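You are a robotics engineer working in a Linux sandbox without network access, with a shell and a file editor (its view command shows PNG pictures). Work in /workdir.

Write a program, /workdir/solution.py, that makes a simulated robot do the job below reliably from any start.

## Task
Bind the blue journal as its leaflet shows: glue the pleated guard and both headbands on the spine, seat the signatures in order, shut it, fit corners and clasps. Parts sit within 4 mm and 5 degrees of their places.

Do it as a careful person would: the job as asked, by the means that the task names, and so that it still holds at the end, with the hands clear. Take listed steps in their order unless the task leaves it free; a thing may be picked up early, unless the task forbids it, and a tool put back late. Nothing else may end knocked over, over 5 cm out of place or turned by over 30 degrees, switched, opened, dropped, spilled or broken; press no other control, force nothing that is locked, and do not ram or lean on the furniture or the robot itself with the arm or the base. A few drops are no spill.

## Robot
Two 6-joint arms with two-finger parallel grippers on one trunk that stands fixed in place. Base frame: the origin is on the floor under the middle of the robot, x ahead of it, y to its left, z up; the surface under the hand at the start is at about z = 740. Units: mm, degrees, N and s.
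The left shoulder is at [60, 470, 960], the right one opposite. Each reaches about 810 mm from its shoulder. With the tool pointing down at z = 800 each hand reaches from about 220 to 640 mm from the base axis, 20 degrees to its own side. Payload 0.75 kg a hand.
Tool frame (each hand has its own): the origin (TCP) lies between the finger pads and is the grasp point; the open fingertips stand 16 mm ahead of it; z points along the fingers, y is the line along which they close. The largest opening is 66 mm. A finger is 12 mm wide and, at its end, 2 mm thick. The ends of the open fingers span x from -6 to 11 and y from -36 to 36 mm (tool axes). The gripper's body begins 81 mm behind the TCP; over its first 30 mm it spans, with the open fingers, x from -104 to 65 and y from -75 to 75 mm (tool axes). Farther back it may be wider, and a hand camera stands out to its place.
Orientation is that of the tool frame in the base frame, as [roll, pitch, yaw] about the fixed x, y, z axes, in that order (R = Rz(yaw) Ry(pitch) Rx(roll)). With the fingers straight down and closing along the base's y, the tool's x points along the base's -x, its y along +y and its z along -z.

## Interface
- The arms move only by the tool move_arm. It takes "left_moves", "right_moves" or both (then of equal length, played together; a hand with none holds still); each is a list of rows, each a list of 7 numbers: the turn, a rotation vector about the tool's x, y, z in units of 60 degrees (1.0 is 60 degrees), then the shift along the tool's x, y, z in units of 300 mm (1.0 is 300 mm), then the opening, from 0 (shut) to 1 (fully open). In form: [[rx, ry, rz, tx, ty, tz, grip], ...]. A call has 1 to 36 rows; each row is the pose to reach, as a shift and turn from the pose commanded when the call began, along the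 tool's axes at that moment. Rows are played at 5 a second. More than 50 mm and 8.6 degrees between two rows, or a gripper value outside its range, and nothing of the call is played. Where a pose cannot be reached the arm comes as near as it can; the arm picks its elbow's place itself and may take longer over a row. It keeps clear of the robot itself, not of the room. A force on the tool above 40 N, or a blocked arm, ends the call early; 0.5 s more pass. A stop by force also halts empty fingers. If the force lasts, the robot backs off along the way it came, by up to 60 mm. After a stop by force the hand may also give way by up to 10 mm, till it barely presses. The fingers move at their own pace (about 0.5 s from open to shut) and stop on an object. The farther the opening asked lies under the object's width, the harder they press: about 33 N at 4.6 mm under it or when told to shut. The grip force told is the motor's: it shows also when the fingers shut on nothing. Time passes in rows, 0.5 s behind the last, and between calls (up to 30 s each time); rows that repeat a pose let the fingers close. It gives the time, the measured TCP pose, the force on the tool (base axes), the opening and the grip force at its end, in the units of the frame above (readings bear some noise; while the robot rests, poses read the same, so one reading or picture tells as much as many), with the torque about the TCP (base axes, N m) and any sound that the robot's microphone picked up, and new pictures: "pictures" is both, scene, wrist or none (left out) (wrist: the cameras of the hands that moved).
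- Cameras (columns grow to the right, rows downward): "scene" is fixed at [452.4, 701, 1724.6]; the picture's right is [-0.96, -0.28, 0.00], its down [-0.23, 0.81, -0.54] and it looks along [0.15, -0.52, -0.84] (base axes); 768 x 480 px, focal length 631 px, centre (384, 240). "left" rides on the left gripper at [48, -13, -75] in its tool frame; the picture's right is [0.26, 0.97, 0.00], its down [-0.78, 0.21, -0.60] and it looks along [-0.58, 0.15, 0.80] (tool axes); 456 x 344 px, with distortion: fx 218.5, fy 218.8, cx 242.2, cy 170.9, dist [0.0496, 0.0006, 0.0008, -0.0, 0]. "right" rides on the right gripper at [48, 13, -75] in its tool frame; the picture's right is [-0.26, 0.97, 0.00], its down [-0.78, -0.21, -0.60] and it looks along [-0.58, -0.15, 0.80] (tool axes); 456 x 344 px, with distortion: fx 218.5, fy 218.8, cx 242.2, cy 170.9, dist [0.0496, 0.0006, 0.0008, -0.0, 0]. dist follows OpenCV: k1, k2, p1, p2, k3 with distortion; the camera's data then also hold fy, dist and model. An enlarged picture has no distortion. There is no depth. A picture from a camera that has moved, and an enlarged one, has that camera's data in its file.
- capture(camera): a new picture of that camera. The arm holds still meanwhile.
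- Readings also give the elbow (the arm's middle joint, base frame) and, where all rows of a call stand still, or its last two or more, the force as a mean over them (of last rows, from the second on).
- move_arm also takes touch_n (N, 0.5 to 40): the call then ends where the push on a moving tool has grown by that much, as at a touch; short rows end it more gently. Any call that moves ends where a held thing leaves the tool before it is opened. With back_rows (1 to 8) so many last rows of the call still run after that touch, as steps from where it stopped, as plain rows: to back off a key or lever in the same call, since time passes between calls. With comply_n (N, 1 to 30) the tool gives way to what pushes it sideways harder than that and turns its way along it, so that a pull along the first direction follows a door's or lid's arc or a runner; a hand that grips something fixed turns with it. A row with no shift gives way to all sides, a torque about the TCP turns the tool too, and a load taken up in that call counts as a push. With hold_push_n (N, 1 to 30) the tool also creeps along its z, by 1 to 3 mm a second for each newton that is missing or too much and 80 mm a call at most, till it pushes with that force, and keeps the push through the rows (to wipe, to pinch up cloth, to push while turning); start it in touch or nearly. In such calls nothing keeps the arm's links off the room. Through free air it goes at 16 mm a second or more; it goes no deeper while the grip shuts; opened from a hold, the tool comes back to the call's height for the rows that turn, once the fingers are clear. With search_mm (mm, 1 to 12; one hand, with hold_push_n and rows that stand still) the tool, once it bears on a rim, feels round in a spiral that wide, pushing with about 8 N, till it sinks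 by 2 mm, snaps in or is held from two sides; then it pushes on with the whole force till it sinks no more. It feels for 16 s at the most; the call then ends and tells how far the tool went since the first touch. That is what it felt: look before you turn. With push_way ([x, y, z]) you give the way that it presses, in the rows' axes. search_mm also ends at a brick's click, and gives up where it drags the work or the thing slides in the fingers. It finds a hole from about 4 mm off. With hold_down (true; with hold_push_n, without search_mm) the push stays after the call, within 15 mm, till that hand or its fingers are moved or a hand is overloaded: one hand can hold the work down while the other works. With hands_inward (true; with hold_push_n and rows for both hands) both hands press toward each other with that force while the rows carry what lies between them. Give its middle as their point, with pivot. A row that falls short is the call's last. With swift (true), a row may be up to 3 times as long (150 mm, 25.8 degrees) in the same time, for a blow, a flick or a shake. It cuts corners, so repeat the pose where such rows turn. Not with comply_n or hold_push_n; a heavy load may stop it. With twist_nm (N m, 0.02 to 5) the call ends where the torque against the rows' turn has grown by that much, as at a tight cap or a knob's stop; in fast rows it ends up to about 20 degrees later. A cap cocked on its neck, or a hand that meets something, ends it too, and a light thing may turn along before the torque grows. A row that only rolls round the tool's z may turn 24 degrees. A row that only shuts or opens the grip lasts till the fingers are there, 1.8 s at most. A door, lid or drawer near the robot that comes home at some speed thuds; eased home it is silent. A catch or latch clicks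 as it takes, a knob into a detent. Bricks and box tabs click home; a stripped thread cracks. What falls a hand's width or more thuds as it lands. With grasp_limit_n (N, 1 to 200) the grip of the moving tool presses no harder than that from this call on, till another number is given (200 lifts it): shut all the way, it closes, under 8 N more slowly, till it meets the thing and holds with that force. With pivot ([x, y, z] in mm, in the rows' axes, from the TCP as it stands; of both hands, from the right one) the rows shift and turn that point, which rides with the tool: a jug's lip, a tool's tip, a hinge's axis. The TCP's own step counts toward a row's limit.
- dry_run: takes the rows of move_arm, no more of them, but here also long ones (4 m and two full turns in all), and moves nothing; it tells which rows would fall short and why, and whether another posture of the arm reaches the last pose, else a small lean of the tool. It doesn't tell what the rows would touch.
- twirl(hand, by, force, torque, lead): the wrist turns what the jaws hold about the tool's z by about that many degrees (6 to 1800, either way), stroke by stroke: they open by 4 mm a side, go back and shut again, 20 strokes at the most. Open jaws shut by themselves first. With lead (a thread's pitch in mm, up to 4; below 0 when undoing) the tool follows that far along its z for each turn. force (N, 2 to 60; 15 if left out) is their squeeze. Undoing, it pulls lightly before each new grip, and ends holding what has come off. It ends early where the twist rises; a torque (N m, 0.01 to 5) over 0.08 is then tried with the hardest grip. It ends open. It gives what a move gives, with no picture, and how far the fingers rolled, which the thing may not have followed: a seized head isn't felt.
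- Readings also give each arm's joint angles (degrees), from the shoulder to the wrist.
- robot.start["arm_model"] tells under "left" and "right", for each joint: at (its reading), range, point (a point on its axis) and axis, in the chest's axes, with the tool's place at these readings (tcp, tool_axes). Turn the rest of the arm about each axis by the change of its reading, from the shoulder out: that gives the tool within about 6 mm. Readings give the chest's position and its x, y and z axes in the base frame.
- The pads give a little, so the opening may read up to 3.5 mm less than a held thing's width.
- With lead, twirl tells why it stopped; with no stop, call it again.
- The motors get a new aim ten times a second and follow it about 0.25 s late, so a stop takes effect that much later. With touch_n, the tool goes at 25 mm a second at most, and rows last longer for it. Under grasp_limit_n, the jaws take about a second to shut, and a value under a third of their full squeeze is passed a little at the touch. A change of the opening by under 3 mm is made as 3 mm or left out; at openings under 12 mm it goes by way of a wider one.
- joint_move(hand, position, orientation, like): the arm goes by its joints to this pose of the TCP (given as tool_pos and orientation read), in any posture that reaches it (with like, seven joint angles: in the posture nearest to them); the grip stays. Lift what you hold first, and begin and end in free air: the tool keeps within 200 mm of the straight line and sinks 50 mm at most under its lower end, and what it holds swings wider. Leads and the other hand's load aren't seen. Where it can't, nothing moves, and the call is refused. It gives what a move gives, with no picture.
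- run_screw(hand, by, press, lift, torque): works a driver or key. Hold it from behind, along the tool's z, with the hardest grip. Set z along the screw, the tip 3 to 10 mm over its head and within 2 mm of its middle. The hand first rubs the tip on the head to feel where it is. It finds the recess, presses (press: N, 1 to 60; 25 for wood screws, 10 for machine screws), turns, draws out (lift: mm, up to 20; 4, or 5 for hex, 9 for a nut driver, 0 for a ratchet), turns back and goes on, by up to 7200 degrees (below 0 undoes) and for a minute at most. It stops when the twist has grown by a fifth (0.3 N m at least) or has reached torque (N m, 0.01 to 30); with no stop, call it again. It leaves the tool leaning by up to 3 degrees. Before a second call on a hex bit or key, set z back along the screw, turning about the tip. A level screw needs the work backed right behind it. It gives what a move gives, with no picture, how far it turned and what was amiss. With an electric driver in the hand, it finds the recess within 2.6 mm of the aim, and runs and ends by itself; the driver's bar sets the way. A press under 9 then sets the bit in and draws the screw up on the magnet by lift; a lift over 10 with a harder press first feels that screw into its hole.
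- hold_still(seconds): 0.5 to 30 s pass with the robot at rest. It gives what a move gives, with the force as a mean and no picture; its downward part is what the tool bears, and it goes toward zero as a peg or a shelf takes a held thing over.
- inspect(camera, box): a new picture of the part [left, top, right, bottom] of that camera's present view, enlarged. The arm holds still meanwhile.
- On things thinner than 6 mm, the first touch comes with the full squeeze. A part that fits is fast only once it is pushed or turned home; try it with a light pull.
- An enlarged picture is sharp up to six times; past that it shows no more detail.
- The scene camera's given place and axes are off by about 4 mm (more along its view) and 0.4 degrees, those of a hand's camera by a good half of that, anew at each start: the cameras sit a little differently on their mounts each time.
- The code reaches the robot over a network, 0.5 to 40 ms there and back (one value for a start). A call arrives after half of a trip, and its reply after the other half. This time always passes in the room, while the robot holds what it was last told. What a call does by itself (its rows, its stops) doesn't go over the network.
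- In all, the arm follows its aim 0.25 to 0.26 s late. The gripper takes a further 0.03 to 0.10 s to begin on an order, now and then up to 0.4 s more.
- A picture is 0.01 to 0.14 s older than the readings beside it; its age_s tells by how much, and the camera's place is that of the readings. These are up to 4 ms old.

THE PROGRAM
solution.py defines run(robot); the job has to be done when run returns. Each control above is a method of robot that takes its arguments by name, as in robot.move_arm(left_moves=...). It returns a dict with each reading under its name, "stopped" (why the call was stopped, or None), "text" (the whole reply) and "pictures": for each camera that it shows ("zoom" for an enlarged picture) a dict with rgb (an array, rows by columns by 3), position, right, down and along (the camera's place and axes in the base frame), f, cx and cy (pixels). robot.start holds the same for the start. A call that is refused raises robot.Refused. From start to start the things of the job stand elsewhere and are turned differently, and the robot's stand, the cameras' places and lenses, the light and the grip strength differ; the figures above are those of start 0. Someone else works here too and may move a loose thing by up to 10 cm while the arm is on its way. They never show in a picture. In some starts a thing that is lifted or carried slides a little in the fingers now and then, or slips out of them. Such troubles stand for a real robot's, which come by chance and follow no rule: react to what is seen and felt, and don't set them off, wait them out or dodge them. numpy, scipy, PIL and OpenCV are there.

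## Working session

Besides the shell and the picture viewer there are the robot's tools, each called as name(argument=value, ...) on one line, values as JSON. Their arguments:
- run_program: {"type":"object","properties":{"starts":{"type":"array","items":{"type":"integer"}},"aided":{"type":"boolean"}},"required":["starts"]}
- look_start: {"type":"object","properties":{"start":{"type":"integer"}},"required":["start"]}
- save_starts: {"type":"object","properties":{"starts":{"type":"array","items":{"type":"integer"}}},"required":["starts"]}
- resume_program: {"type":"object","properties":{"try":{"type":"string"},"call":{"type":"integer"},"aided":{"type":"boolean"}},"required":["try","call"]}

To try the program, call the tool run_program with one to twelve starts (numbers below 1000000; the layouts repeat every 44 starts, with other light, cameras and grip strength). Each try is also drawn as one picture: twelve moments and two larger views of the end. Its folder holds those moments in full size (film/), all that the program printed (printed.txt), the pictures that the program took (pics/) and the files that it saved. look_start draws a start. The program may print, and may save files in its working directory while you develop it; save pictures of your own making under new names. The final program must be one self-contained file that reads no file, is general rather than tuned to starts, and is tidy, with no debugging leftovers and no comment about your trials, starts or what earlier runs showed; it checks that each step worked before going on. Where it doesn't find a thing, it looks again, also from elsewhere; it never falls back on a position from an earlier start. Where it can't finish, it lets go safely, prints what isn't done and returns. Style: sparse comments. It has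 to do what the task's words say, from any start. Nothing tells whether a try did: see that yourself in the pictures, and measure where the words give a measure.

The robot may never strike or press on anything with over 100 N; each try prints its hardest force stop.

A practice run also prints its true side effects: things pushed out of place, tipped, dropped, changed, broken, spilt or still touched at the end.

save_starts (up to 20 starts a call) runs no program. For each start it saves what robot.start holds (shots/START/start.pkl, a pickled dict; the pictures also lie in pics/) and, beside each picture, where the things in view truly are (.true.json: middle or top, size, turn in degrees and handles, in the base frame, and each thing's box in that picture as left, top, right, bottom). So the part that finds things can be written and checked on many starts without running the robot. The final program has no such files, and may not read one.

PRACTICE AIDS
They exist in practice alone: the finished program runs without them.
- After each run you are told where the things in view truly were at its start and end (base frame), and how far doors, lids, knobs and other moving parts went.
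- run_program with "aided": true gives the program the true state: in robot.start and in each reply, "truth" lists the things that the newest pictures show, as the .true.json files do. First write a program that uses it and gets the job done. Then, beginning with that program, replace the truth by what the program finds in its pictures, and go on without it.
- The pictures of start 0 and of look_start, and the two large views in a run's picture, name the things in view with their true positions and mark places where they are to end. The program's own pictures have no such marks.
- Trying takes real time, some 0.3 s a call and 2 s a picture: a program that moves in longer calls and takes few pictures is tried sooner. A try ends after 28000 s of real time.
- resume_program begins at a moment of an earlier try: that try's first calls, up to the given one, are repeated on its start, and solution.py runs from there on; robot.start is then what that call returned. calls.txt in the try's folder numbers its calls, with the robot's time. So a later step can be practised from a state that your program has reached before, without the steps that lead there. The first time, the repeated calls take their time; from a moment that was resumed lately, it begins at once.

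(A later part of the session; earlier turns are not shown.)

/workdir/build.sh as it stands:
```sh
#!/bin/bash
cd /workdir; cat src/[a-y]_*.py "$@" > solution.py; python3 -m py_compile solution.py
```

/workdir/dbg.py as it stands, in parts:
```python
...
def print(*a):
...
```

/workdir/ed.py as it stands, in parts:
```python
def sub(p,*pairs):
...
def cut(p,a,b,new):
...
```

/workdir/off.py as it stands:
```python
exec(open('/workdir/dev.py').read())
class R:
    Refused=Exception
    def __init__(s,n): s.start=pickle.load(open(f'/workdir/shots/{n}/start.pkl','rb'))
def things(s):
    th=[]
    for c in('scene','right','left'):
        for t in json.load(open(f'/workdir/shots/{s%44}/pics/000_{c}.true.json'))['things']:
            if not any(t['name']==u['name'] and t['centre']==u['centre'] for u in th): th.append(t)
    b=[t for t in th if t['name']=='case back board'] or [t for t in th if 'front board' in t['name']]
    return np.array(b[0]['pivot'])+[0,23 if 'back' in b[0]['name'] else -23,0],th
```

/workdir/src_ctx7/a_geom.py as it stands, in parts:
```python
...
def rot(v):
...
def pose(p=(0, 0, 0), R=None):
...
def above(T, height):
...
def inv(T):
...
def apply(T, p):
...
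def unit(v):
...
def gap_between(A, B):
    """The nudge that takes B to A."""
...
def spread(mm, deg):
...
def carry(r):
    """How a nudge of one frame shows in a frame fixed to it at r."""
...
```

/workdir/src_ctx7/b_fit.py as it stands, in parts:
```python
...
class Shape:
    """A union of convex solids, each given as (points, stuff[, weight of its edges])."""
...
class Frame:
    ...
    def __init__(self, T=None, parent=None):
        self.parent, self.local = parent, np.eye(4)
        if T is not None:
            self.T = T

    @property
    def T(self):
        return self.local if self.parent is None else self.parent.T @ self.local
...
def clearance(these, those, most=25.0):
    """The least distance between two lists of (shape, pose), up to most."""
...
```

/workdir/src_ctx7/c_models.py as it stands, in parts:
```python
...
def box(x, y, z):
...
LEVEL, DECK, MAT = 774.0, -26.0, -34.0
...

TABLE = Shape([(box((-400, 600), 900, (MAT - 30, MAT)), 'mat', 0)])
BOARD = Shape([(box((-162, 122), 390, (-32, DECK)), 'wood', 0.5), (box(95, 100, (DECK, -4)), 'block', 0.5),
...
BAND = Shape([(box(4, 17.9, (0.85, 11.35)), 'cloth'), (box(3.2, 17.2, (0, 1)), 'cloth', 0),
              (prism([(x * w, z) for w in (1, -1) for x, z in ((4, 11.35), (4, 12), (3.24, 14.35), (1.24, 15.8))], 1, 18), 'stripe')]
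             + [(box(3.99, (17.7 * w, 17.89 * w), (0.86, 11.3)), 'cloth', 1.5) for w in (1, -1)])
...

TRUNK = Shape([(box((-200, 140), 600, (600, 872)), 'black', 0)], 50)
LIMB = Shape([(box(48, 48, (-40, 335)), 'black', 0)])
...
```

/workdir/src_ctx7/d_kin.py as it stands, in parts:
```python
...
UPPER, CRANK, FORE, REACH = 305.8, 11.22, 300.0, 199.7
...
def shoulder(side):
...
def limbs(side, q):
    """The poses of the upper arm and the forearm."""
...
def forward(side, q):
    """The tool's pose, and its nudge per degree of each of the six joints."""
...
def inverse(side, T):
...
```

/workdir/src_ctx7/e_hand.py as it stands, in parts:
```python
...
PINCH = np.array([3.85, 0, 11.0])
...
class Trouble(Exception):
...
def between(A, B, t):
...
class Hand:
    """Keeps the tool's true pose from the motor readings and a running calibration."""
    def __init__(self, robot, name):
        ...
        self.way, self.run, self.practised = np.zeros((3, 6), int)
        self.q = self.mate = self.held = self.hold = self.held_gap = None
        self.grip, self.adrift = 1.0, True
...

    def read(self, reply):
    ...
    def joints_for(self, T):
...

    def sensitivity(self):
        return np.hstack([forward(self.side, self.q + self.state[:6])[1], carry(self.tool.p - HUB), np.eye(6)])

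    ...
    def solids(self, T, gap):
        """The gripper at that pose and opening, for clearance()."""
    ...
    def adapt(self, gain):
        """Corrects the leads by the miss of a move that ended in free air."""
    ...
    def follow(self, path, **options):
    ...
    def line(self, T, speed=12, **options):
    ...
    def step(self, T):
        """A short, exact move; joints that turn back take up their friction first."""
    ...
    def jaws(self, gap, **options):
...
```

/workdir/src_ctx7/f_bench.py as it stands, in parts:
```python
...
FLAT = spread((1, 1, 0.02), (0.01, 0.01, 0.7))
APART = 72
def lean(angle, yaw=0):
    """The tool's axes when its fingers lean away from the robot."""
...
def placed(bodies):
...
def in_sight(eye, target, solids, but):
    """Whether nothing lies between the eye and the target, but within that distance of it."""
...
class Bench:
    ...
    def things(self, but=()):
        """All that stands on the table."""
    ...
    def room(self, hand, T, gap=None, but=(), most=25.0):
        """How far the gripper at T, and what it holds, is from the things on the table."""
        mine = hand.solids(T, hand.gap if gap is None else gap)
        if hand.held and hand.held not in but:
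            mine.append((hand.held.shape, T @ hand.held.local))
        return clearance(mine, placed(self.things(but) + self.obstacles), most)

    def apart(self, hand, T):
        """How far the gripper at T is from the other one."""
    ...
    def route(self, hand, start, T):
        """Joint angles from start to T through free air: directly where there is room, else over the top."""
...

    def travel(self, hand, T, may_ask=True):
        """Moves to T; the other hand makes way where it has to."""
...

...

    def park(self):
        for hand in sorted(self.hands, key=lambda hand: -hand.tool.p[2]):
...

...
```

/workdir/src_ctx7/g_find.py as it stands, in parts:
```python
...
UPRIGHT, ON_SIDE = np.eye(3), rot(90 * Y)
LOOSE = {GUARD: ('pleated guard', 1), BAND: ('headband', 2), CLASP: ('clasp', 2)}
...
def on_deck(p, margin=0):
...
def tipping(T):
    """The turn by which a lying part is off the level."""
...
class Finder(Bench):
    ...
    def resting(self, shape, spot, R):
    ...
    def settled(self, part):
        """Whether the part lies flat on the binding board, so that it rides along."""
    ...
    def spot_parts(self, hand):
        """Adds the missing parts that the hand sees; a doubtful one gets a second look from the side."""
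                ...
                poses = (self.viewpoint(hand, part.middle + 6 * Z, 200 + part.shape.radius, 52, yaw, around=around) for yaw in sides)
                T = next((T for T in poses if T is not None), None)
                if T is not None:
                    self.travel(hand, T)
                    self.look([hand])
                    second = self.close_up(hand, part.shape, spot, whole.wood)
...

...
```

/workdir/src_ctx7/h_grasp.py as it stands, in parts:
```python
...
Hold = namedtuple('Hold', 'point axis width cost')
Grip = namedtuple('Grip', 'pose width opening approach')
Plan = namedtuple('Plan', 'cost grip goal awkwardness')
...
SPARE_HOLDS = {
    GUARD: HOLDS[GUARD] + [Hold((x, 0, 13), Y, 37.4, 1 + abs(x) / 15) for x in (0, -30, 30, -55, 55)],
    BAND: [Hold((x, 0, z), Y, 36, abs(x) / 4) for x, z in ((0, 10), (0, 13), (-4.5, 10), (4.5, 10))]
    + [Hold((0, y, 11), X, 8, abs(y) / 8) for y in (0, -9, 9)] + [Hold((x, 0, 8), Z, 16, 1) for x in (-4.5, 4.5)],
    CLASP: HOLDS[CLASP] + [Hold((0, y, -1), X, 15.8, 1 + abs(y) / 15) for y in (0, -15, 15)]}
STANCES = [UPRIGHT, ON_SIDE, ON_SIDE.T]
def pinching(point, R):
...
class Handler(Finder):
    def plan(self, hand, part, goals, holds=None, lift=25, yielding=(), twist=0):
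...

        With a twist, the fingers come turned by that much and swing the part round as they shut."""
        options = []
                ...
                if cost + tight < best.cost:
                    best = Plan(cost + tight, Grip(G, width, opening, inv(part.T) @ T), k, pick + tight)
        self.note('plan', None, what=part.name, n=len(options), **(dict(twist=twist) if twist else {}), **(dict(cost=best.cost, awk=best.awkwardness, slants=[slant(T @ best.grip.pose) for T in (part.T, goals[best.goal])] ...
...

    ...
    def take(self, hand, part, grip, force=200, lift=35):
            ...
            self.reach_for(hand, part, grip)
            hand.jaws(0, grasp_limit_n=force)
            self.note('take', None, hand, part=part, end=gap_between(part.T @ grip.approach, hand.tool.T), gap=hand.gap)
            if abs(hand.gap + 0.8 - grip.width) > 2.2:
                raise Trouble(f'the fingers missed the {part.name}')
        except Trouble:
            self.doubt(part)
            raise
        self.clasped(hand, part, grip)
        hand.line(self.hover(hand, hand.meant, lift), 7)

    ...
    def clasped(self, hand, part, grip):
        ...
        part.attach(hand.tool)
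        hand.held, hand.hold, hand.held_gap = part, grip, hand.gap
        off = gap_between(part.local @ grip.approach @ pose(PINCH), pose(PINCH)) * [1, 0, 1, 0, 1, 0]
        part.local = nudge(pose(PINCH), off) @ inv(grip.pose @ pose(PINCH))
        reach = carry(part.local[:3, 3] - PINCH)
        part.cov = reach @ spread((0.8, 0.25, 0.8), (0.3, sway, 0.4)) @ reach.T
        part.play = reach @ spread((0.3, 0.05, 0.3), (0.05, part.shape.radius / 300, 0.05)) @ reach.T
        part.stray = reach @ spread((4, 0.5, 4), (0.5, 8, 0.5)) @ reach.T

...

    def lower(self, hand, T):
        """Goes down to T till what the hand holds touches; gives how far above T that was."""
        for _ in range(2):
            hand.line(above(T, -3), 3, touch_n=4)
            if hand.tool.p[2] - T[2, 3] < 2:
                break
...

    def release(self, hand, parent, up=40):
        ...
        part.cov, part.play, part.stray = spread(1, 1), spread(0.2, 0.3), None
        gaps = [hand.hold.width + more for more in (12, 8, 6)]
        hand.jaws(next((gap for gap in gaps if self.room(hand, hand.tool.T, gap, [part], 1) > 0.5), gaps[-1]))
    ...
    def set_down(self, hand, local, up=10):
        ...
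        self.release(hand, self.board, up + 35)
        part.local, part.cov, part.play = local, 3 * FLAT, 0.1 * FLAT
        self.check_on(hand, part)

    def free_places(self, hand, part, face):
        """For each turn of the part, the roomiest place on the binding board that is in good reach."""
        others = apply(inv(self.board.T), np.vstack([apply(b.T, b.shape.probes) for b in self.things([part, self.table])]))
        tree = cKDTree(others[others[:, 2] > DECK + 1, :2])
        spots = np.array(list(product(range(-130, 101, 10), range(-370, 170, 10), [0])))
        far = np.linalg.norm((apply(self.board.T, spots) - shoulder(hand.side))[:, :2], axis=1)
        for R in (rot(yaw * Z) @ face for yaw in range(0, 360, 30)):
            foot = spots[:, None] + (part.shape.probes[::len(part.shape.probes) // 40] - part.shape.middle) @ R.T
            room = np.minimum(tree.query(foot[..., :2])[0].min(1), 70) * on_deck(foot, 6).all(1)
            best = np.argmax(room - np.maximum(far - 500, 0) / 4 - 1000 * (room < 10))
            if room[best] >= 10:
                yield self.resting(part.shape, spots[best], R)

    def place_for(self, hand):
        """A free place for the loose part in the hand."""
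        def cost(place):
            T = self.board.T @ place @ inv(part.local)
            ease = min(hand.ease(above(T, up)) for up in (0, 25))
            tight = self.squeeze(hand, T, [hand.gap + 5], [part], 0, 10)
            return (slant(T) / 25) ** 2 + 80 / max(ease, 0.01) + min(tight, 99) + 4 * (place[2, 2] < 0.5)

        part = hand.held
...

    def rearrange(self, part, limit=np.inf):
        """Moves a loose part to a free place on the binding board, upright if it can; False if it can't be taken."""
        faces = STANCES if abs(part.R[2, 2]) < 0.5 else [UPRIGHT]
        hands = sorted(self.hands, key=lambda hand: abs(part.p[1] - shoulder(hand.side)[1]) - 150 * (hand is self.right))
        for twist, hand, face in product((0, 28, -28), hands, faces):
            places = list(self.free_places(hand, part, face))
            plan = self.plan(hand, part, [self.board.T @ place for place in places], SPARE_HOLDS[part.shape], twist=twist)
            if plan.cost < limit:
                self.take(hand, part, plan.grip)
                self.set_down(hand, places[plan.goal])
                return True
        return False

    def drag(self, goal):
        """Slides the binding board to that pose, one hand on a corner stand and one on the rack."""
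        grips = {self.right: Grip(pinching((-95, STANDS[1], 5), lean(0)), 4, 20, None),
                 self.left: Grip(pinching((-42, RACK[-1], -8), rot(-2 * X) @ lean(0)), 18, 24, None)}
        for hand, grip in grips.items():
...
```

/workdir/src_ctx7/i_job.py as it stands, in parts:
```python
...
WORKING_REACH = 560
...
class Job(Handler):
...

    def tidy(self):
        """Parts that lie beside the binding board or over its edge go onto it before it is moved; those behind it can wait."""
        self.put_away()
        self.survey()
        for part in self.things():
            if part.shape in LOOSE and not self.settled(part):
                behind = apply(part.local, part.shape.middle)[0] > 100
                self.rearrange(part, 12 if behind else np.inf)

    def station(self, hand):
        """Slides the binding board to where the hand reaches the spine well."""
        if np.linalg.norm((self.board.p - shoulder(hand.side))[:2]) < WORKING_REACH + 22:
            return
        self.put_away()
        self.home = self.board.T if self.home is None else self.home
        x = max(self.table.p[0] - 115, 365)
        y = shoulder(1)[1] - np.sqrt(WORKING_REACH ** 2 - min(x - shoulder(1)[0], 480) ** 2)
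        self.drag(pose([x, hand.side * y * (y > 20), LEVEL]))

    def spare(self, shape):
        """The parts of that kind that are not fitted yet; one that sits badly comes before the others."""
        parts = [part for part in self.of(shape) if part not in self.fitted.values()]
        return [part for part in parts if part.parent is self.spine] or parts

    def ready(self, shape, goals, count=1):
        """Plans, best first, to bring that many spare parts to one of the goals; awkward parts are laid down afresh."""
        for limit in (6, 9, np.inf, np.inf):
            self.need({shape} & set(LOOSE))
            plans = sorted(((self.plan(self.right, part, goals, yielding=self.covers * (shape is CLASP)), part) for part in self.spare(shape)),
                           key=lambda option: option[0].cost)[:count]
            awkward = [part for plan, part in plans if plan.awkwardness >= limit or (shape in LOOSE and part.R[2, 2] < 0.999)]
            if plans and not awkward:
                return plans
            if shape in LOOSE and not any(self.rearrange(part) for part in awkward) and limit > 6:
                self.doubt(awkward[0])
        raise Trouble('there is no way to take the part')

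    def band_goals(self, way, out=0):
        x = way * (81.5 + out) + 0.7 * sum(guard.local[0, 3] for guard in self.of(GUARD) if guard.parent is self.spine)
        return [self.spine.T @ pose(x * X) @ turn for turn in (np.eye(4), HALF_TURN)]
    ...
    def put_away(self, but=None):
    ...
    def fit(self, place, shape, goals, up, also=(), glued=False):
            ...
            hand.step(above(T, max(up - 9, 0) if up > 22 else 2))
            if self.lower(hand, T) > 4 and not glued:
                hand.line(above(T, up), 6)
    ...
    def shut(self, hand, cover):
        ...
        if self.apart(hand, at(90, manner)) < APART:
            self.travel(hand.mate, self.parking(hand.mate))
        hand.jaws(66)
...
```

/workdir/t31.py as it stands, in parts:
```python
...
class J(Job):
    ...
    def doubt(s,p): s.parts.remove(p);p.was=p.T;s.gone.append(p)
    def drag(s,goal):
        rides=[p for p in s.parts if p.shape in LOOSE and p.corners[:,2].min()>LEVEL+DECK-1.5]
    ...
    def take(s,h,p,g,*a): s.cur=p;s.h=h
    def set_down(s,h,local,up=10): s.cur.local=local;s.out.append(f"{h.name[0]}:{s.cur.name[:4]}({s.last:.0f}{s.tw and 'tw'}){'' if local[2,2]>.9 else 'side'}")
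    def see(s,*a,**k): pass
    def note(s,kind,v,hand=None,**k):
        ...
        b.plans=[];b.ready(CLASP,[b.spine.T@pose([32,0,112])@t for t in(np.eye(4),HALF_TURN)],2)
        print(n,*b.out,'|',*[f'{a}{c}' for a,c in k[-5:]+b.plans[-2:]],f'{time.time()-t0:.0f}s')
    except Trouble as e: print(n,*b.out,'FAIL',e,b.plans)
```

```bash
cd /workdir && cat ed.py && python3 - <<'E'
from ed import *
sub('c_models',("TABLE = Shape([(box((-400, 600), 900,","TABLE = Shape([(box((-208, 600), 900,"),
 ("TRUNK = Shape([(box((-200, 140), 600, (600, 872)), 'black', 0)], 50)","TRUNK = Shape([(box((-200, 150), 600, (600, 835)), 'black', 0)], 50)"))
sub('e_hand',("""    def sensitivity(self):""",'''    def leeway(self, T, gap):
        """How far the gripper stays from where the robot would stop it: its trunk, the arm's foot and the upper arm."""
        q = self.joints_for(T)
        p = np.vstack([apply(P, shape.corners) for shape, P in self.solids(forward(self.side, q)[0], gap)])
        foot, upper = p - shoulder(self.side), apply(inv(limbs(self.side, q)[0]), p)
        beyond = np.array([(p[:, 0] - 182, p[:, 2] - 843), (np.hypot(*foot.T[:2]) - 118, foot[:, 2] + 62),
                           (np.hypot(*upper.T[:2]) - 56, upper[:, 2] - UPPER)])
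        return np.linalg.norm(beyond.clip(0), axis=1).min()

    def sensitivity(self):'''))
sub('f_bench',("""        return clearance(mine, placed(self.things(but) + self.obstacles), most)
""","""        leeway = hand.leeway(T, hand.gap if gap is None else gap)
        return clearance(mine, placed(self.things(but) + self.obstacles), min(most, 3 * leeway - 1))
"""))
cut('f_bench',"    def travel(self","    def park(self",'''    def get_to(self, hand, T, may_ask=True):
        """Moves to T, if there is a free way; the other hand makes way where it has to."""
        if hand.adrift:
            hand.step(hand.tool.T)
        path = self.route(hand, hand.meant, T) if self.apart(hand, T) >= APART else None
        if path is None:
            return may_ask and self.get_to(hand.mate, self.parking(hand.mate, [0]), False) and self.get_to(hand, T, False)
        if not hand.follow(path + path[-1:]):
            raise Trouble(f'the {hand.name} arm fell short on its way')
        hand.adapt(0.35)
        return True

    def travel(self, hand, T):
        if not self.get_to(hand, T):
            raise Trouble(f'the {hand.name} arm has no free way')

    def parking(self, hand, turns=(-30, -55, 0, 25)):
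        """A pose over the hand's own side of the table that is, as far as can be, out of the scene camera's way."""
        spots = apply(self.board.T, list(product((-180, -20, 140), range(-400, 401, 100), [0])))
        options = []
        for turn in turns:
            R = rot(turn * hand.side * Z)
            T = pose(shoulder(hand.side) + R @ [270, 0, 60], R @ lean(0))
            arm = hand.solids(T, 66) + [(LIMB, P) for P in limbs(hand.side, inverse(hand.side, T))]
            options.append((sum(not in_sight(self.scene.p, p, arm, 0) for p in spots), T))
        return min(options, key=lambda option: option[0])[1]

''')
sub('g_find',("""                T = next((T for T in poses if T is not None), None)
                if T is not None:
                    self.travel(hand, T)
                    self.look""","""                if any(T is not None and self.get_to(hand, T) for T in poses):
                    self.look"""),
("""            if T is not None:
                if not hand.held:
                    hand.jaws(66)
                self.travel(hand, T)
                self.spot_parts(hand)""","""            if T is not None and self.get_to(hand, T):
                if not hand.held and hand.grip < 1:
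                    hand.jaws(66)
                self.spot_parts(hand)"""))
sub('h_grasp',
("With a twist, the fingers come turned by that much and swing the part round as they shut.","With a twist, the fingers come turned by that much; they swing the part round as they shut, or hold it askew."),
("""            hand.jaws(0, grasp_limit_n=force)
            self.note('take', None, hand, part=part, end=gap_between(part.T @ grip.approach, hand.tool.T), gap=hand.gap)
            if abs(hand.gap + 0.8 - grip.width) > 2.2:
""","""            hand.jaws(0, grasp_limit_n=force)
            self.note('take', None, hand, part=part, end=gap_between(part.T @ grip.approach, hand.tool.T), gap=hand.gap)
            skews = np.radians(np.linspace(0, grip.twist))
            misses = np.abs((grip.width + 11 * np.sin(skews)) / np.cos(skews) - 0.8 - hand.gap)
            if misses.min() > 2.2:
"""),
("        self.clasped(hand, part, grip)\n","        self.clasped(hand, part, grip._replace(pose=between(grip.pose, grip.approach, misses.argmin() / len(misses))))\n"),
("'pose width opening approach')","'pose width opening approach twist', defaults=(None, 0))"),
("Grip(G, width, opening, inv(part.T) @ T)","Grip(G, width, opening, inv(part.T) @ T, abs(twist))"),
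("4, 20, None)","4, 20)"),("18, 24, None)","18, 24)"),
("""        reach = carry(part.local[:3, 3] - PINCH)
        part.cov = reach @ spread((0.8, 0.25, 0.8), (0.3, sway, 0.4)) @ reach.T
""","""        reach, skew = carry(part.local[:3, 3] - PINCH), np.r_[0, 0, 0, hand.tool.R[2] * grip.twist / 5]
        part.cov = reach @ (spread((0.8, 0.25, 0.8), (0.3, sway, 0.4)) + np.outer(skew, skew)) @ reach.T
"""),
('''    def lower(self, hand, T):
        """Goes down to T till what the hand holds touches; gives how far above T that was."""
        for _ in range(2):
            hand.line(above(T, -3), 3, touch_n=4)
''','''    def lower(self, hand, T, beyond=3):
        """Goes down to T till what the hand holds touches; gives how far above T that was."""
        for _ in range(2):
            hand.line(above(T, -beyond), 3, touch_n=4)
'''),
("gaps = [hand.hold.width + more for more in (12, 8, 6)]","gaps = [hand.held_gap + more for more in (13, 9, 7)]"),
("""        part.local, part.cov, part.play = local, 3 * FLAT, 0.1 * FLAT
""","""        if part.shape in LOOSE:
            local = self.resting(part.shape, apply(local, part.shape.middle), rot(-tipping(local)) @ local[:3, :3])
        part.local, part.cov, part.play = local, 3 * FLAT, 0.1 * FLAT
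"""),
("range(-130, 101, 10), range(-370, 170, 10)","range(-100, 101, 10), range(-370, -139, 10)"),
("hand.held, hand.hold, hand.held_gap = part, grip, hand.gap","hand.held, hand.held_gap = part, hand.gap"),
)
sub('e_hand',("self.held = self.hold = self.held_gap","self.held = self.held_gap"))
cut('h_grasp',"    def rearrange(","    def drag(",'''    def rearrange(self, part, limit=np.inf):
        """Moves a loose part to a free place on the binding board, upright if it can; False if it can't be taken.

        One that lay on its side is let go leaning a little, and rocks onto its foot."""
        faces = [rot(-10 * part.R[2, 0] * Y)] + STANCES[1:] if abs(part.R[2, 2]) < 0.5 else [UPRIGHT]
        hands = sorted(self.hands, key=lambda hand: abs(part.p[1] - shoulder(hand.side)[1]) - 150 * (hand is self.right))
        for twist, hand, face in product((0, 28, -28) if limit == np.inf else [0], hands, faces):
            places = list(self.free_places(hand, part, face))
            holds = [hold for hold in SPARE_HOLDS[part.shape] if not twist or hold.width < part.shape.radius]
            plan = self.plan(hand, part, [self.board.T @ place for place in places], holds, twist=twist)
            if plan.cost < limit:
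                self.take(hand, part, plan.grip)
                self.set_down(hand, self.place_for(hand) if twist else places[plan.goal])
                return True
        return False

''')
cut('i_job',"    def tidy(","    def spare(",'''    def tidy(self):
        """Parts that would be pushed aside or be hard to get at once the binding board is moved go to free places on it.

        Those behind it can wait."""
        self.put_away()
        self.survey()
        for part in self.things():
            if part in self.parts and part.shape in LOOSE and part.parent is self.board:
                if not self.settled(part) or self.cramped(part):
                    self.rearrange(part, 12 if apply(part.local, part.shape.middle)[0] > 100 else np.inf)

    def cramped(self, part):
        now, self.board.T = self.board.T, self.berth(self.right)
        plan = self.plan(self.right, part, [part.T], SPARE_HOLDS[part.shape])
        self.board.T = now
        return plan.awkwardness > 6 and apply(part.local, part.shape.middle)[0] < -100

    def berth(self, hand):
        """A place for the binding board where the hand reaches the spine well."""
        if np.linalg.norm((self.board.p - shoulder(hand.side))[:2]) < WORKING_REACH + 22:
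            return self.board.T
        x = max(self.table.p[0] - 115, 365)
        y = shoulder(1)[1] - np.sqrt(WORKING_REACH ** 2 - min(x - shoulder(1)[0], 480) ** 2)
        return pose([x, hand.side * y * (y > 20), LEVEL])

    def station(self, hand):
        if not np.allclose(self.berth(hand), self.board.T):
            self.put_away()
            self.home = self.board.T if self.home is None else self.home
            self.drag(self.berth(hand))

''')
sub('i_job',("""                self.doubt(awkward[0])
        raise""","""                self.doubt(awkward[0])
        if shape in LOOSE:
            self.slide_back()
            self.tidy()
        raise"""),
("if self.lower(hand, T) > 4 and not glued:","if self.lower(hand, T, 3 if glued else 1) > 4 and not glued:"),
("self.travel(hand.mate, self.parking(hand.mate))","self.travel(hand.mate, self.parking(hand.mate, [0]))"))
E
grep -n "self.hold\|hand.hold" src/*.py; sed -i "s/print(n,\*b.out,'|',\*\[f'{a}{c}' for a,c in k\[-5:\]+b.plans\[-2:\]\]/k=k[-5:]+b.plans[-2:];b.plans=[];b.covers[0].local=b.hinge(b.covers[0])@pose(R=rot(90*X));b.ready(CORNER,[b.covers[0].T@pose([85,112,-2],rot(-90*X))],4);print(n,*b.out,'|',*[f'{a}{c}' for a,c in k+b.plans[-4:]]/" t31.py; sed -i "s/    def see(s,\*a,\*\*k): pass/    def see(s,*a,**k): pass\n    def place_for(s,h): return next(s.free_places(h,s.cur,UPRIGHT))/; s/s.cur.local=local;/s.cur.local=s.resting(s.cur.shape,apply(local,s.cur.shape.middle),rot(-tipping(local))@local[:3,:3]);/" t31.py; export OMP_NUM_THREADS=1; (timeout 560 python3 t31.py 5 17 9 20 16 28 11 18 2 > o1.txt 2>&1 &); timeout 560 python3 t31.py 0 1 14 19 21 25 31 4 6 26 24 10; cat o1.txt
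```

```text
def sub(p,*pairs):
    p='/workdir/src/'+p if '/' not in p else p
    s=open(p).read()
    for a,b in pairs:
        assert s.count(a)==1,(p,a,s.count(a))
        s=s.replace(a,b)
    open(p,'w').write(s)
def cut(p,a,b,new):
    p='/workdir/src/'+p if '/' not in p else p
    s=open(p).read();i=s.index(a);j=s.index(b,i) if b else len(s)
    open(p,'w').write(s[:i]+new+s[j:])
src/e_hand.py:45:        self.q = self.mate = self.held = self.hold = self.held_gap = None
src/h_grasp.py:128:        hand.held, hand.hold, hand.held_gap = part, grip, hand.gap
src/h_grasp.py:151:        """Brings what the hand holds to that height over its goal, a function that gives the pose it is to have."""
src/h_grasp.py:166:        """Goes down to T till what the hand holds touches; gives how far above T that was."""
src/h_grasp.py:178:        gaps = [hand.hold.width + more for more in (12, 8, 6)]
src/h_grasp.py:183:        """Puts what the hand holds at that pose on the binding board."""
0 drag | plea3.0 head11.3 head99 head4.5 head7.8 clas3.8 clas3.8 corn9.4 corn9.4 corn9.8 corn9.4 8s
1 r:head(2) r:head(2) drag | plea3.0 head11.3 head11.3 head3.2 head3.9 clas3.8 clas3.8 corn9.4 corn9.4 corn9.8 corn9.4 8s
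14 r:head(3)side drag r:head(18) | head6.6 head99 head18.3 head6.6 head8.5 clas3.2 clas3.2 corn8.1 corn8.5 corn8.1 corn10.3 19s
19 r:head(11) drag | plea2.6 head9.2 head9.2 head4.3 head3.1 clas3.2 clas3.2 corn8.1 corn8.5 corn8.1 corn10.3 9s
21 r:head(2) drag | plea2.6 head10.3 head9.6 head3.2 head5.6 clas3.2 clas3.2 corn8.1 corn8.5 corn8.1 corn10.3 8s
25 r:plea(3) drag | plea3.7 head11.3 head11.3 head3.5 head3.2 clas3.8 clas3.8 corn9.4 corn9.4 corn9.8 corn9.4 7s
31 r:head(3)side r:head(2) drag r:head(3) r:head(15) | head99 head3.2 head14.9 head7.2 head3.2 clas3.8 clas3.8 corn9.4 corn9.4 corn9.8 corn9.4 23s
4 r:clas(2) drag | plea3.0 head27.3 head11.3 head7.3 head3.2 clas3.8 clas4.3 corn9.4 corn9.4 corn9.8 corn9.4 9s
6 r:head(3) drag | plea2.6 head9.4 head9.2 head3.5 head3.1 clas3.2 clas3.2 corn8.1 corn8.5 corn8.1 corn10.3 7s
26 r:head(4) r:clas(2) drag | plea2.6 head10.2 head10.2 head3.7 head4.1 clas3.2 clas3.2 corn8.1 corn8.5 corn8.1 corn10.3 10s
24 drag refind r:head(6) | head2.9 head99 head6.4 head2.9 head3.6 clas3.0 clas3.0 corn7.3 corn10.8 corn7.3 corn12.1 16s
10 r:head(7tw) drag | plea2.6 head9.2 head20.2 head3.2 head8.6 clas3.2 clas3.2 corn8.1 corn8.5 corn8.1 corn10.3 12sTraceback (most recent call last):
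  File "<stdin>", line 2, in <module>
  File "/workdir/ed.py", line 3, in sub
    s=open(p).read()
      ~~~~^^^
FileNotFoundError: [Errno 2] No such file or directory: '/workdir/src/c_models'
```

```bash
cd /workdir && pkill -f t31.py; sed -i "s#p='/workdir/src/'+p if#p='/workdir/src/'+p.replace('.py','')+'.py' if#" ed.py && ls /tmp/bash_jobs.*/ | tail -3; d=$(ls -td /tmp/bash_jobs.*/* | sed -n 2p); ls $d; grep -l "def leeway" /tmp/bash_jobs.*/*/* 2>/dev/null | head
```

```text
5b40a64dec72
890b29fb35b8
pid
rc
stderr
stdout
waiter
```

```bash
cd /workdir && cat > e1.py <<'E'
from ed import *
sub('c_models',("TABLE = Shape([(box((-400, 600), 900,","TABLE = Shape([(box((-208, 600), 900,"),
 ("TRUNK = Shape([(box((-200, 140), 600, (600, 872)), 'black', 0)], 50)","TRUNK = Shape([(box((-200, 150), 600, (600, 835)), 'black', 0)], 50)"))
sub('e_hand',("""    def sensitivity(self):""",'''    def leeway(self, T, gap):
        """How far the gripper stays from where the robot would stop it: its trunk, the arm's foot and the upper arm."""
        q = self.joints_for(T)
        p = np.vstack([apply(P, shape.corners) for shape, P in self.solids(forward(self.side, q)[0], gap)])
        foot, upper = p - shoulder(self.side), apply(inv(limbs(self.side, q)[0]), p)
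        beyond = np.array([(p[:, 0] - 180, p[:, 2] - 841), (np.hypot(*foot.T[:2]) - 117, foot[:, 2] + 63),
                           (np.hypot(*upper.T[:2]) - 56, upper[:, 2] - UPPER)])
        return np.linalg.norm(beyond.clip(0), axis=1).min()

    def sensitivity(self):'''),("self.held = self.hold = self.held_gap","self.held = self.held_gap"))
sub('f_bench',("""        mine = hand.solids(T, hand.gap if gap is None else gap)
""","""        gap = hand.gap if gap is None else gap
        mine, most = hand.solids(T, gap), min(most, 3 * hand.leeway(T, gap))
"""),("and what it holds, is from the things on the table.","and what it holds, is from the things on the table and from the robot."))
cut('f_bench',"    def travel(self","    def park(self",'''    def get_to(self, hand, T, may_ask=True):
        """Moves to T, if there is a free way; the other hand makes way where it has to."""
        if hand.adrift:
            hand.step(hand.tool.T)
        path = self.route(hand, hand.meant, T) if self.apart(hand, T) >= APART else None
        if path is None:
            return may_ask and self.get_to(hand.mate, self.parking(hand.mate, [0]), False) and self.get_to(hand, T, False)
        if not hand.follow(path + path[-1:]):
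            raise Trouble(f'the {hand.name} arm fell short on its way')
        hand.adapt(0.35)
        return True

    def travel(self, hand, T):
        if not self.get_to(hand, T):
            raise Trouble(f'the {hand.name} arm has no free way')

    def parking(self, hand, turns=(-30, -55, 0, 25)):
        """A pose over the hand's own side of the table that is, as far as can be, out of the scene camera's way."""
        spots = apply(self.board.T, list(product((-180, -20, 140), range(-400, 401, 100), [0])))
        options = []
        for turn in turns:
            R = rot(turn * hand.side * Z)
            T = pose(shoulder(hand.side) + R @ [270, 0, 60], R @ lean(0))
            arm = hand.solids(T, 66) + [(LIMB, P) for P in limbs(hand.side, inverse(hand.side, T))]
            options.append((sum(not in_sight(self.scene.p, p, arm, 0) for p in spots), T))
        return min(options, key=lambda option: option[0])[1]

''')
sub('g_find',("""                T = next((T for T in poses if T is not None), None)
                if T is not None:
                    self.travel(hand, T)
                    self.look""","""                if any(T is not None and self.get_to(hand, T) for T in poses):
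                    self.look"""),
("""            if T is not None:
                if not hand.held:
                    hand.jaws(66)
                self.travel(hand, T)
                self.spot_parts(hand)""","""            if T is not None and self.get_to(hand, T):
                if not hand.held and hand.grip < 1:
                    hand.jaws(66)
                self.spot_parts(hand)"""))
sub('h_grasp',
("With a twist, the fingers come turned by that much and swing the part round as they shut.","With a twist, the fingers come turned by that much; they swing the part round as they shut, or hold it askew."),
("""            if abs(hand.gap + 0.8 - grip.width) > 2.2:
""","""            skews = np.radians(np.linspace(0, grip.twist))
            misses = np.abs((grip.width + 11 * np.sin(skews)) / np.cos(skews) - 0.8 - hand.gap)
            if misses.min() > 2.2:
"""),
("        self.clasped(hand, part, grip)\n","        self.clasped(hand, part, grip._replace(pose=between(grip.pose, grip.approach, misses.argmin() / len(misses))))\n"),
("'pose width opening approach')","'pose width opening approach twist', defaults=(None, 0))"),
("Grip(G, width, opening, inv(part.T) @ T)","Grip(G, width, opening, inv(part.T) @ T, abs(twist))"),
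("4, 20, None)","4, 20)"),("18, 24, None)","18, 24)"),
("""        reach = carry(part.local[:3, 3] - PINCH)
        part.cov = reach @ spread((0.8, 0.25, 0.8), (0.3, sway, 0.4)) @ reach.T
""","""        reach, skew = carry(part.local[:3, 3] - PINCH), np.r_[0, 0, 0, hand.tool.R[2] * grip.twist / 5]
        part.cov = reach @ (spread((0.8, 0.25, 0.8), (0.3, sway, 0.4)) + np.outer(skew, skew)) @ reach.T
"""),
('''    def lower(self, hand, T):
        """Goes down to T till what the hand holds touches; gives how far above T that was."""
        for _ in range(2):
            hand.line(above(T, -3), 3, touch_n=4)
''','''    def lower(self, hand, T, beyond=3):
        """Goes down to T till what the hand holds touches; gives how far above T that was."""
        for _ in range(2):
            hand.line(above(T, -beyond), 3, touch_n=4)
'''),
("gaps = [hand.hold.width + more for more in (12, 8, 6)]","gaps = [hand.held_gap + more for more in (13, 9, 7)]"),
("""        part.local, part.cov, part.play = local, 3 * FLAT, 0.1 * FLAT
""","""        if part.shape in LOOSE:
            local = self.resting(part.shape, apply(local, part.shape.middle), rot(-tipping(local)) @ local[:3, :3])
        part.local, part.cov, part.play = local, 3 * FLAT, 0.1 * FLAT
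"""),
("range(-130, 101, 10), range(-370, 170, 10)","range(-100, 101, 10), range(-370, -139, 10)"),
("hand.held, hand.hold, hand.held_gap = part, grip, hand.gap","hand.held, hand.held_gap = part, hand.gap"),
)
cut('h_grasp',"    def rearrange(","    def drag(",'''    def rearrange(self, part, limit=np.inf):
        """Moves a loose part to a free place on the binding board, upright if it can; False if it can't be taken.

        One that lay on its side is let go leaning a little, and rocks onto its foot."""
        faces = [rot(-10 * part.R[2, 0] * Y)] + STANCES[1:] if abs(part.R[2, 2]) < 0.5 else [UPRIGHT]
        hands = sorted(self.hands, key=lambda hand: abs(part.p[1] - shoulder(hand.side)[1]) - 150 * (hand is self.right))
        for twist, hand, face in product((0, 28, -28) if limit == np.inf else [0], hands, faces):
            places = list(self.free_places(hand, part, face))
            holds = [hold for hold in SPARE_HOLDS[part.shape] if not twist or hold.width < part.shape.radius]
            plan = self.plan(hand, part, [self.board.T @ place for place in places], holds, twist=twist)
            if plan.cost < limit:
                self.take(hand, part, plan.grip)
                self.set_down(hand, self.place_for(hand) if twist else places[plan.goal])
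                return True
        return False

''')
cut('i_job',"    def tidy(","    def spare(",'''    def tidy(self):
        """Parts that would be pushed aside or be hard to get at once the binding board is moved go to free places on it.

        Those behind it can wait."""
        self.put_away()
        self.survey()
        for part in self.things():
            if part in self.parts and part.shape in LOOSE and part.parent is self.board:
                x = apply(part.local, part.shape.middle)[0]
                if not self.settled(part) or (x < -100 and self.cramped(part)):
                    self.rearrange(part, 12 if x > 100 else np.inf)

    def cramped(self, part):
        now, self.board.T = self.board.T, self.berth(self.right)
        plan = self.plan(self.right, part, [part.T])
        self.board.T = now
        return plan.awkwardness > 5

    def berth(self, hand):
        """A place for the binding board where the hand reaches the spine well."""
        if np.linalg.norm((self.board.p - shoulder(hand.side))[:2]) < WORKING_REACH + 22:
            return self.board.T
        x = max(self.table.p[0] - 115, 365)
        y = shoulder(1)[1] - np.sqrt(WORKING_REACH ** 2 - min(x - shoulder(1)[0], 480) ** 2)
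        return pose([x, hand.side * y * (y > 20), LEVEL])

    def station(self, hand):
        if not np.allclose(self.berth(hand), self.board.T):
            self.put_away()
            self.home = self.board.T if self.home is None else self.home
            self.drag(self.berth(hand))

''')
sub('i_job',("""                self.doubt(awkward[0])
        raise""","""                self.doubt(awkward[0])
        if shape in LOOSE:
            self.slide_back()
            self.tidy()
        raise"""),
("if self.lower(hand, T) > 4 and not glued:","if self.lower(hand, T, 3 if glued else 1) > 4 and not glued:"),
("self.travel(hand.mate, self.parking(hand.mate))","self.travel(hand.mate, self.parking(hand.mate, [0]))"))
E
python3 e1.py && export OMP_NUM_THREADS=1 && { (timeout 560 python3 t31.py 5 17 9 20 16 28 11 18 2 > o1.txt 2>&1 &); timeout 560 python3 t31.py 0 1 14 19 21 25 31 4 6 26 24 10; sleep 20; cat o1.txt; } | cut -c1-250
```

```text
0 drag | plea3.0 head11.3 head99 head4.5 head7.8 clas3.8 clas3.8 corn9.4 corn9.8 corn9.8 corn11.2 8s
1 r:head(2) r:head(2) drag | plea3.0 head11.3 head11.3 head3.2 head3.9 clas3.8 clas3.8 corn9.4 corn9.8 corn9.8 corn11.2 8s
14 r:head(3)side drag r:head(11) | head7.2 head99 head10.8 head7.2 head8.5 clas3.2 clas3.2 corn8.1 corn8.5 corn8.1 corn10.3 24s
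19 r:head(9) drag | plea2.6 head9.2 head9.2 head4.3 head3.1 clas3.2 clas3.2 corn8.1 corn8.5 corn8.1 corn10.3 10s
21 r:head(2) drag | plea2.6 head10.3 head9.6 head3.2 head5.6 clas3.2 clas3.2 corn8.1 corn8.5 corn8.1 corn10.3 8s
25 r:plea(5) drag r:head(1) | head3.5 head99 head1.5 head3.5 head3.3 clas3.8 clas3.8 corn9.4 corn9.8 corn9.8 corn11.2 19s
31 r:head(3)side r:head(2) drag r:head(3) r:head(11) | head99 head3.2 head10.7 head7.2 head3.2 clas3.8 clas3.8 corn9.4 corn9.8 corn9.8 corn11.2 24s
4 r:clas(2) drag r:head(2) | head7.7 head3.2 head2.1 head3.2 head3.2 clas3.8 clas5.2 corn9.4 corn9.8 corn9.8 corn11.2 14s
6 r:head(3) drag | plea2.6 head9.4 head9.2 head3.5 head3.1 clas3.2 clas3.2 corn8.1 corn8.5 corn8.1 corn10.3 7s
26 r:head(4) r:clas(2) drag | plea2.6 head10.2 head10.2 head3.7 head4.1 clas3.2 clas3.2 corn8.1 corn8.5 corn8.1 corn10.3 10s
24 drag refind r:head(6) | head2.9 head99 head6.4 head2.9 head3.6 clas3.0 clas3.0 corn7.3 corn10.8 corn7.3 corn12.1 9s
10 drag refind r:head(4) | head3.2 head99 head3.5 head3.2 head3.2 clas3.2 clas3.2 corn8.1 corn8.5 corn8.1 corn10.3 9s
```

```bash
cd /workdir && sleep 45; cut -c1-250 o1.txt; pgrep -f t31.py
```

```text
5 l:plea(10) drag refind | plea2.6 head11.6 head9.2 head6.0 head3.1 clas3.2 clas3.2 corn8.1 corn8.5 corn8.1 corn10.3 23s
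17 r:head(2) r:head(9) drag | plea3.0 head11.3 head13.7 head3.2 head3.2 clas3.8 clas3.8 corn9.4 corn9.8 corn9.8 corn11.2 7s
9 drag refind r:head(2) r:head(7)side r:head(3)side r:head(3)side r:head(3)side drag FAIL there is no way to take the part [('plea', np.float64(2.6)), ('head', np.float64(17.8)), ('head', 99), ('head', np.float64(2.3)), ('head', np.float64(9.2)), ('h
20 drag refind r:head(14)side r:head(3)side r:head(3)side r:head(3)side drag FAIL there is no way to take the part [('plea', np.float64(3.0)), ('head', np.float64(11.3)), ('head', 99), ('head', np.float64(3.2)), ('head', 99), ('head', 99), ('head', n
16 drag refind refind r:head(20) r:head(15tw) | head99 head99 head15.1 head3.6 head6.2 clas3.0 clas3.0 corn7.3 corn10.8 corn7.3 corn12.1 12s
28 drag refind refind r:plea(16tw) r:head(8) | plea2.5 head16.3 head8.2 head9.4 head2.9 clas3.0 clas3.0 corn7.3 corn10.8 corn7.3 corn12.1 13s
11 drag refind r:head(2) r:head(14) | head3.7 head17.6 head14.2 head3.7 head3.3 clas3.0 clas3.0 corn7.3 corn10.8 corn7.3 corn12.1 15s
18 r:head(11) drag refind r:head(25) | head4.0 head99 head25.4 head4.0 head3.7 clas3.0 clas3.0 corn7.3 corn10.8 corn7.3 corn12.1 11s
2 r:plea(3) drag refind r:head(2) | head99 head7.0 head1.6 head4.1 head7.0 clas3.8 clas3.8 corn9.4 corn9.8 corn9.8 corn11.2 21s
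```

```bash
cd /workdir && cat > t63.py <<'E'
exec(open('/workdir/off.py').read())
b=Job(R(9));h=b.right
for name,face,holds in(('side',ON_SIDE,[(0,0,10),(-2,0,10),(-3,0,10),(-4.5,0,10),(-4.5,0,13)]),('up',UPRIGHT,[(0,0,10),(0,0,13),(-4.5,0,10),(4.5,0,10)])):
  P=pose(R=face);P=above(P,-apply(P,BAND.corners)[:,2].min())
  for pt in holds:
    out=[]
    for s in(-60,-55,-50,-45,-40,-35,-30,30,35,40,45,50,55,60):
        T=pinching(apply(P,pt),lean(s));sol=h.solids(T,50)
        out.append(f"{s}:{min(apply(Q,sh.corners)[:,2].min() for sh,Q in sol[:2]):.1f}/{apply(T,h.palm.shape.corners)[:,2].min():.0f}")
    print(name,pt,*out)
E
python3 t63.py
```

```text
side (0, 0, 10) -60:-2.7/-40 -55:-2.8/-28 -50:-2.9/-15 -45:-3.0/-2 -40:-2.9/11 -35:-2.9/23 -30:-2.8/36 30:-2.8/45 35:-2.9/37 40:-2.9/28 45:-3.0/19 50:-2.9/11 55:-2.8/2 60:-2.7/-7
side (-2, 0, 10) -60:-0.7/-38 -55:-0.8/-26 -50:-0.9/-13 -45:-1.0/-0 -40:-0.9/13 -35:-0.9/25 -30:-0.8/38 30:-0.8/47 35:-0.9/39 40:-0.9/30 45:-1.0/21 50:-0.9/13 55:-0.8/4 60:-0.7/-5
side (-3, 0, 10) -60:0.3/-37 -55:0.2/-25 -50:0.1/-12 -45:0.0/1 -40:0.1/14 -35:0.1/26 -30:0.2/39 30:0.2/48 35:0.1/40 40:0.1/31 45:0.0/22 50:0.1/14 55:0.2/5 60:0.3/-4
side (-4.5, 0, 10) -60:1.8/-35 -55:1.7/-23 -50:1.6/-10 -45:1.5/2 -40:1.6/15 -35:1.6/28 -30:1.7/40 30:1.7/50 35:1.6/41 40:1.6/33 45:1.5/24 50:1.6/15 55:1.7/6 60:1.8/-3
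side (-4.5, 0, 13) -60:1.8/-35 -55:1.7/-23 -50:1.6/-10 -45:1.5/2 -40:1.6/15 -35:1.6/28 -30:1.7/40 30:1.7/50 35:1.6/41 40:1.6/33 45:1.5/24 50:1.6/15 55:1.7/6 60:1.8/-3
up (0, 0, 10) -60:3.3/-34 -55:3.2/-22 -50:3.1/-9 -45:3.0/4 -40:3.1/17 -35:3.1/29 -30:3.2/42 30:3.2/51 35:3.1/43 40:3.1/34 45:3.0/25 50:3.1/17 55:3.2/8 60:3.3/-1
up (0, 0, 13) -60:6.3/-31 -55:6.2/-19 -50:6.1/-6 -45:6.0/7 -40:6.1/20 -35:6.1/32 -30:6.2/45 30:6.2/54 35:6.1/46 40:6.1/37 45:6.0/28 50:6.1/20 55:6.2/11 60:6.3/2
up (-4.5, 0, 10) -60:3.3/-34 -55:3.2/-22 -50:3.1/-9 -45:3.0/4 -40:3.1/17 -35:3.1/29 -30:3.2/42 30:3.2/51 35:3.1/43 40:3.1/34 45:3.0/25 50:3.1/17 55:3.2/8 60:3.3/-1
up (4.5, 0, 10) -60:3.3/-34 -55:3.2/-22 -50:3.1/-9 -45:3.0/4 -40:3.1/17 -35:3.1/29 -30:3.2/42 30:3.2/51 35:3.1/43 40:3.1/34 45:3.0/25 50:3.1/17 55:3.2/8 60:3.3/-1
```

```bash
cd /workdir && cat > e2.py <<'E'
from ed import *
cut('h_grasp',"    def free_places(","    def place_for(",'''    def free_places(self, hand, part, face):
        """For each turn of the part, the roomiest place on the binding board that is in good reach.

        A headband is stood up on the open back board, where the hand has room to lean; it is laid there with its roll in reach."""
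        cover = self.covers[1]
        inward = (shoulder(hand.side) - apply(cover.T, 82 * Y)) * [1, 1, 0]
        high = part.shape is BAND and face is not UPRIGHT and cover.R[2, 2] > 0.99 and np.linalg.norm(inward) < 530
        spots = np.array(list(product(range(-100, 101, 10), range(-370, -139, 10), [DECK])))
        if high:
            spots = apply(self.spine.local @ cover.local, [(x, 82, 0) for x in (0, 25, -25, 50, -50)])
        others = apply(inv(self.board.T), np.vstack([apply(b.T, b.shape.probes) for b in self.things([part, self.table])]))
        tree = cKDTree(others[others[:, 2] > spots[0, 2] + 2, :2])
        far = np.linalg.norm((apply(self.board.T, spots) - shoulder(hand.side))[:, :2], axis=1)
        for R in (rot(yaw * Z) @ face for yaw in range(0, 360, 30)):
            foot = spots[:, None] + (part.shape.probes[::len(part.shape.probes) // 40] - part.shape.middle) @ R.T
            room = np.minimum(tree.query(foot[..., :2])[0].min(1), 70) * on_deck(foot, 6).all(1)
            best = np.argmax(room - np.maximum(far - 500, 0) / 4 - 1000 * (room < 10))
            if room[best] >= 10 and not (high and R[:, 2] @ unit(inward) < -0.2):
                yield self.resting(part.shape, spots[best], R)

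''')
E
python3 e2.py; export OMP_NUM_THREADS=1; timeout 560 python3 t31.py 9 20 11 18 > o1.txt 2>&1 & timeout 560 python3 t31.py 14 19 31 | cut -c1-250; wait; cut -c1-250 o1.txt
```

```text
14 r:head(3)side drag r:head(11) | head7.2 head99 head10.8 head7.2 head3.1 clas3.2 clas3.2 corn8.1 corn8.5 corn8.1 corn10.3 21s
19 r:head(9) drag | plea2.6 head9.2 head9.2 head4.3 head3.1 clas3.2 clas3.2 corn8.1 corn8.5 corn8.1 corn10.3 9s
31 r:head(3)side r:head(2) drag r:head(3) r:head(11) | head99 head3.2 head10.7 head3.2 head3.2 clas3.8 clas3.8 corn9.4 corn9.8 corn9.8 corn11.2 21s
9 drag refind r:head(2) r:head(7)side r:head(9) | head3.7 head99 head9.0 head3.7 head3.1 clas3.2 clas3.2 corn8.1 corn8.5 corn8.1 corn10.3 26s
20 drag refind r:head(14)side r:head(9) | head3.2 head99 head9.2 head3.2 head3.2 clas3.8 clas3.8 corn9.4 corn9.8 corn9.8 corn11.2 18s
11 drag refind r:head(2) r:head(13) | head3.7 head17.6 head13.3 head3.7 head2.9 clas3.0 clas3.0 corn7.3 corn10.8 corn7.3 corn12.1 15s
18 r:head(11) drag refind r:head(25) | head4.0 head99 head25.4 head4.0 head3.7 clas3.0 clas3.0 corn7.3 corn10.8 corn7.3 corn12.1 11s
```

```bash
cd /workdir
./build.sh dbg.py
```

```text
(no output)
```

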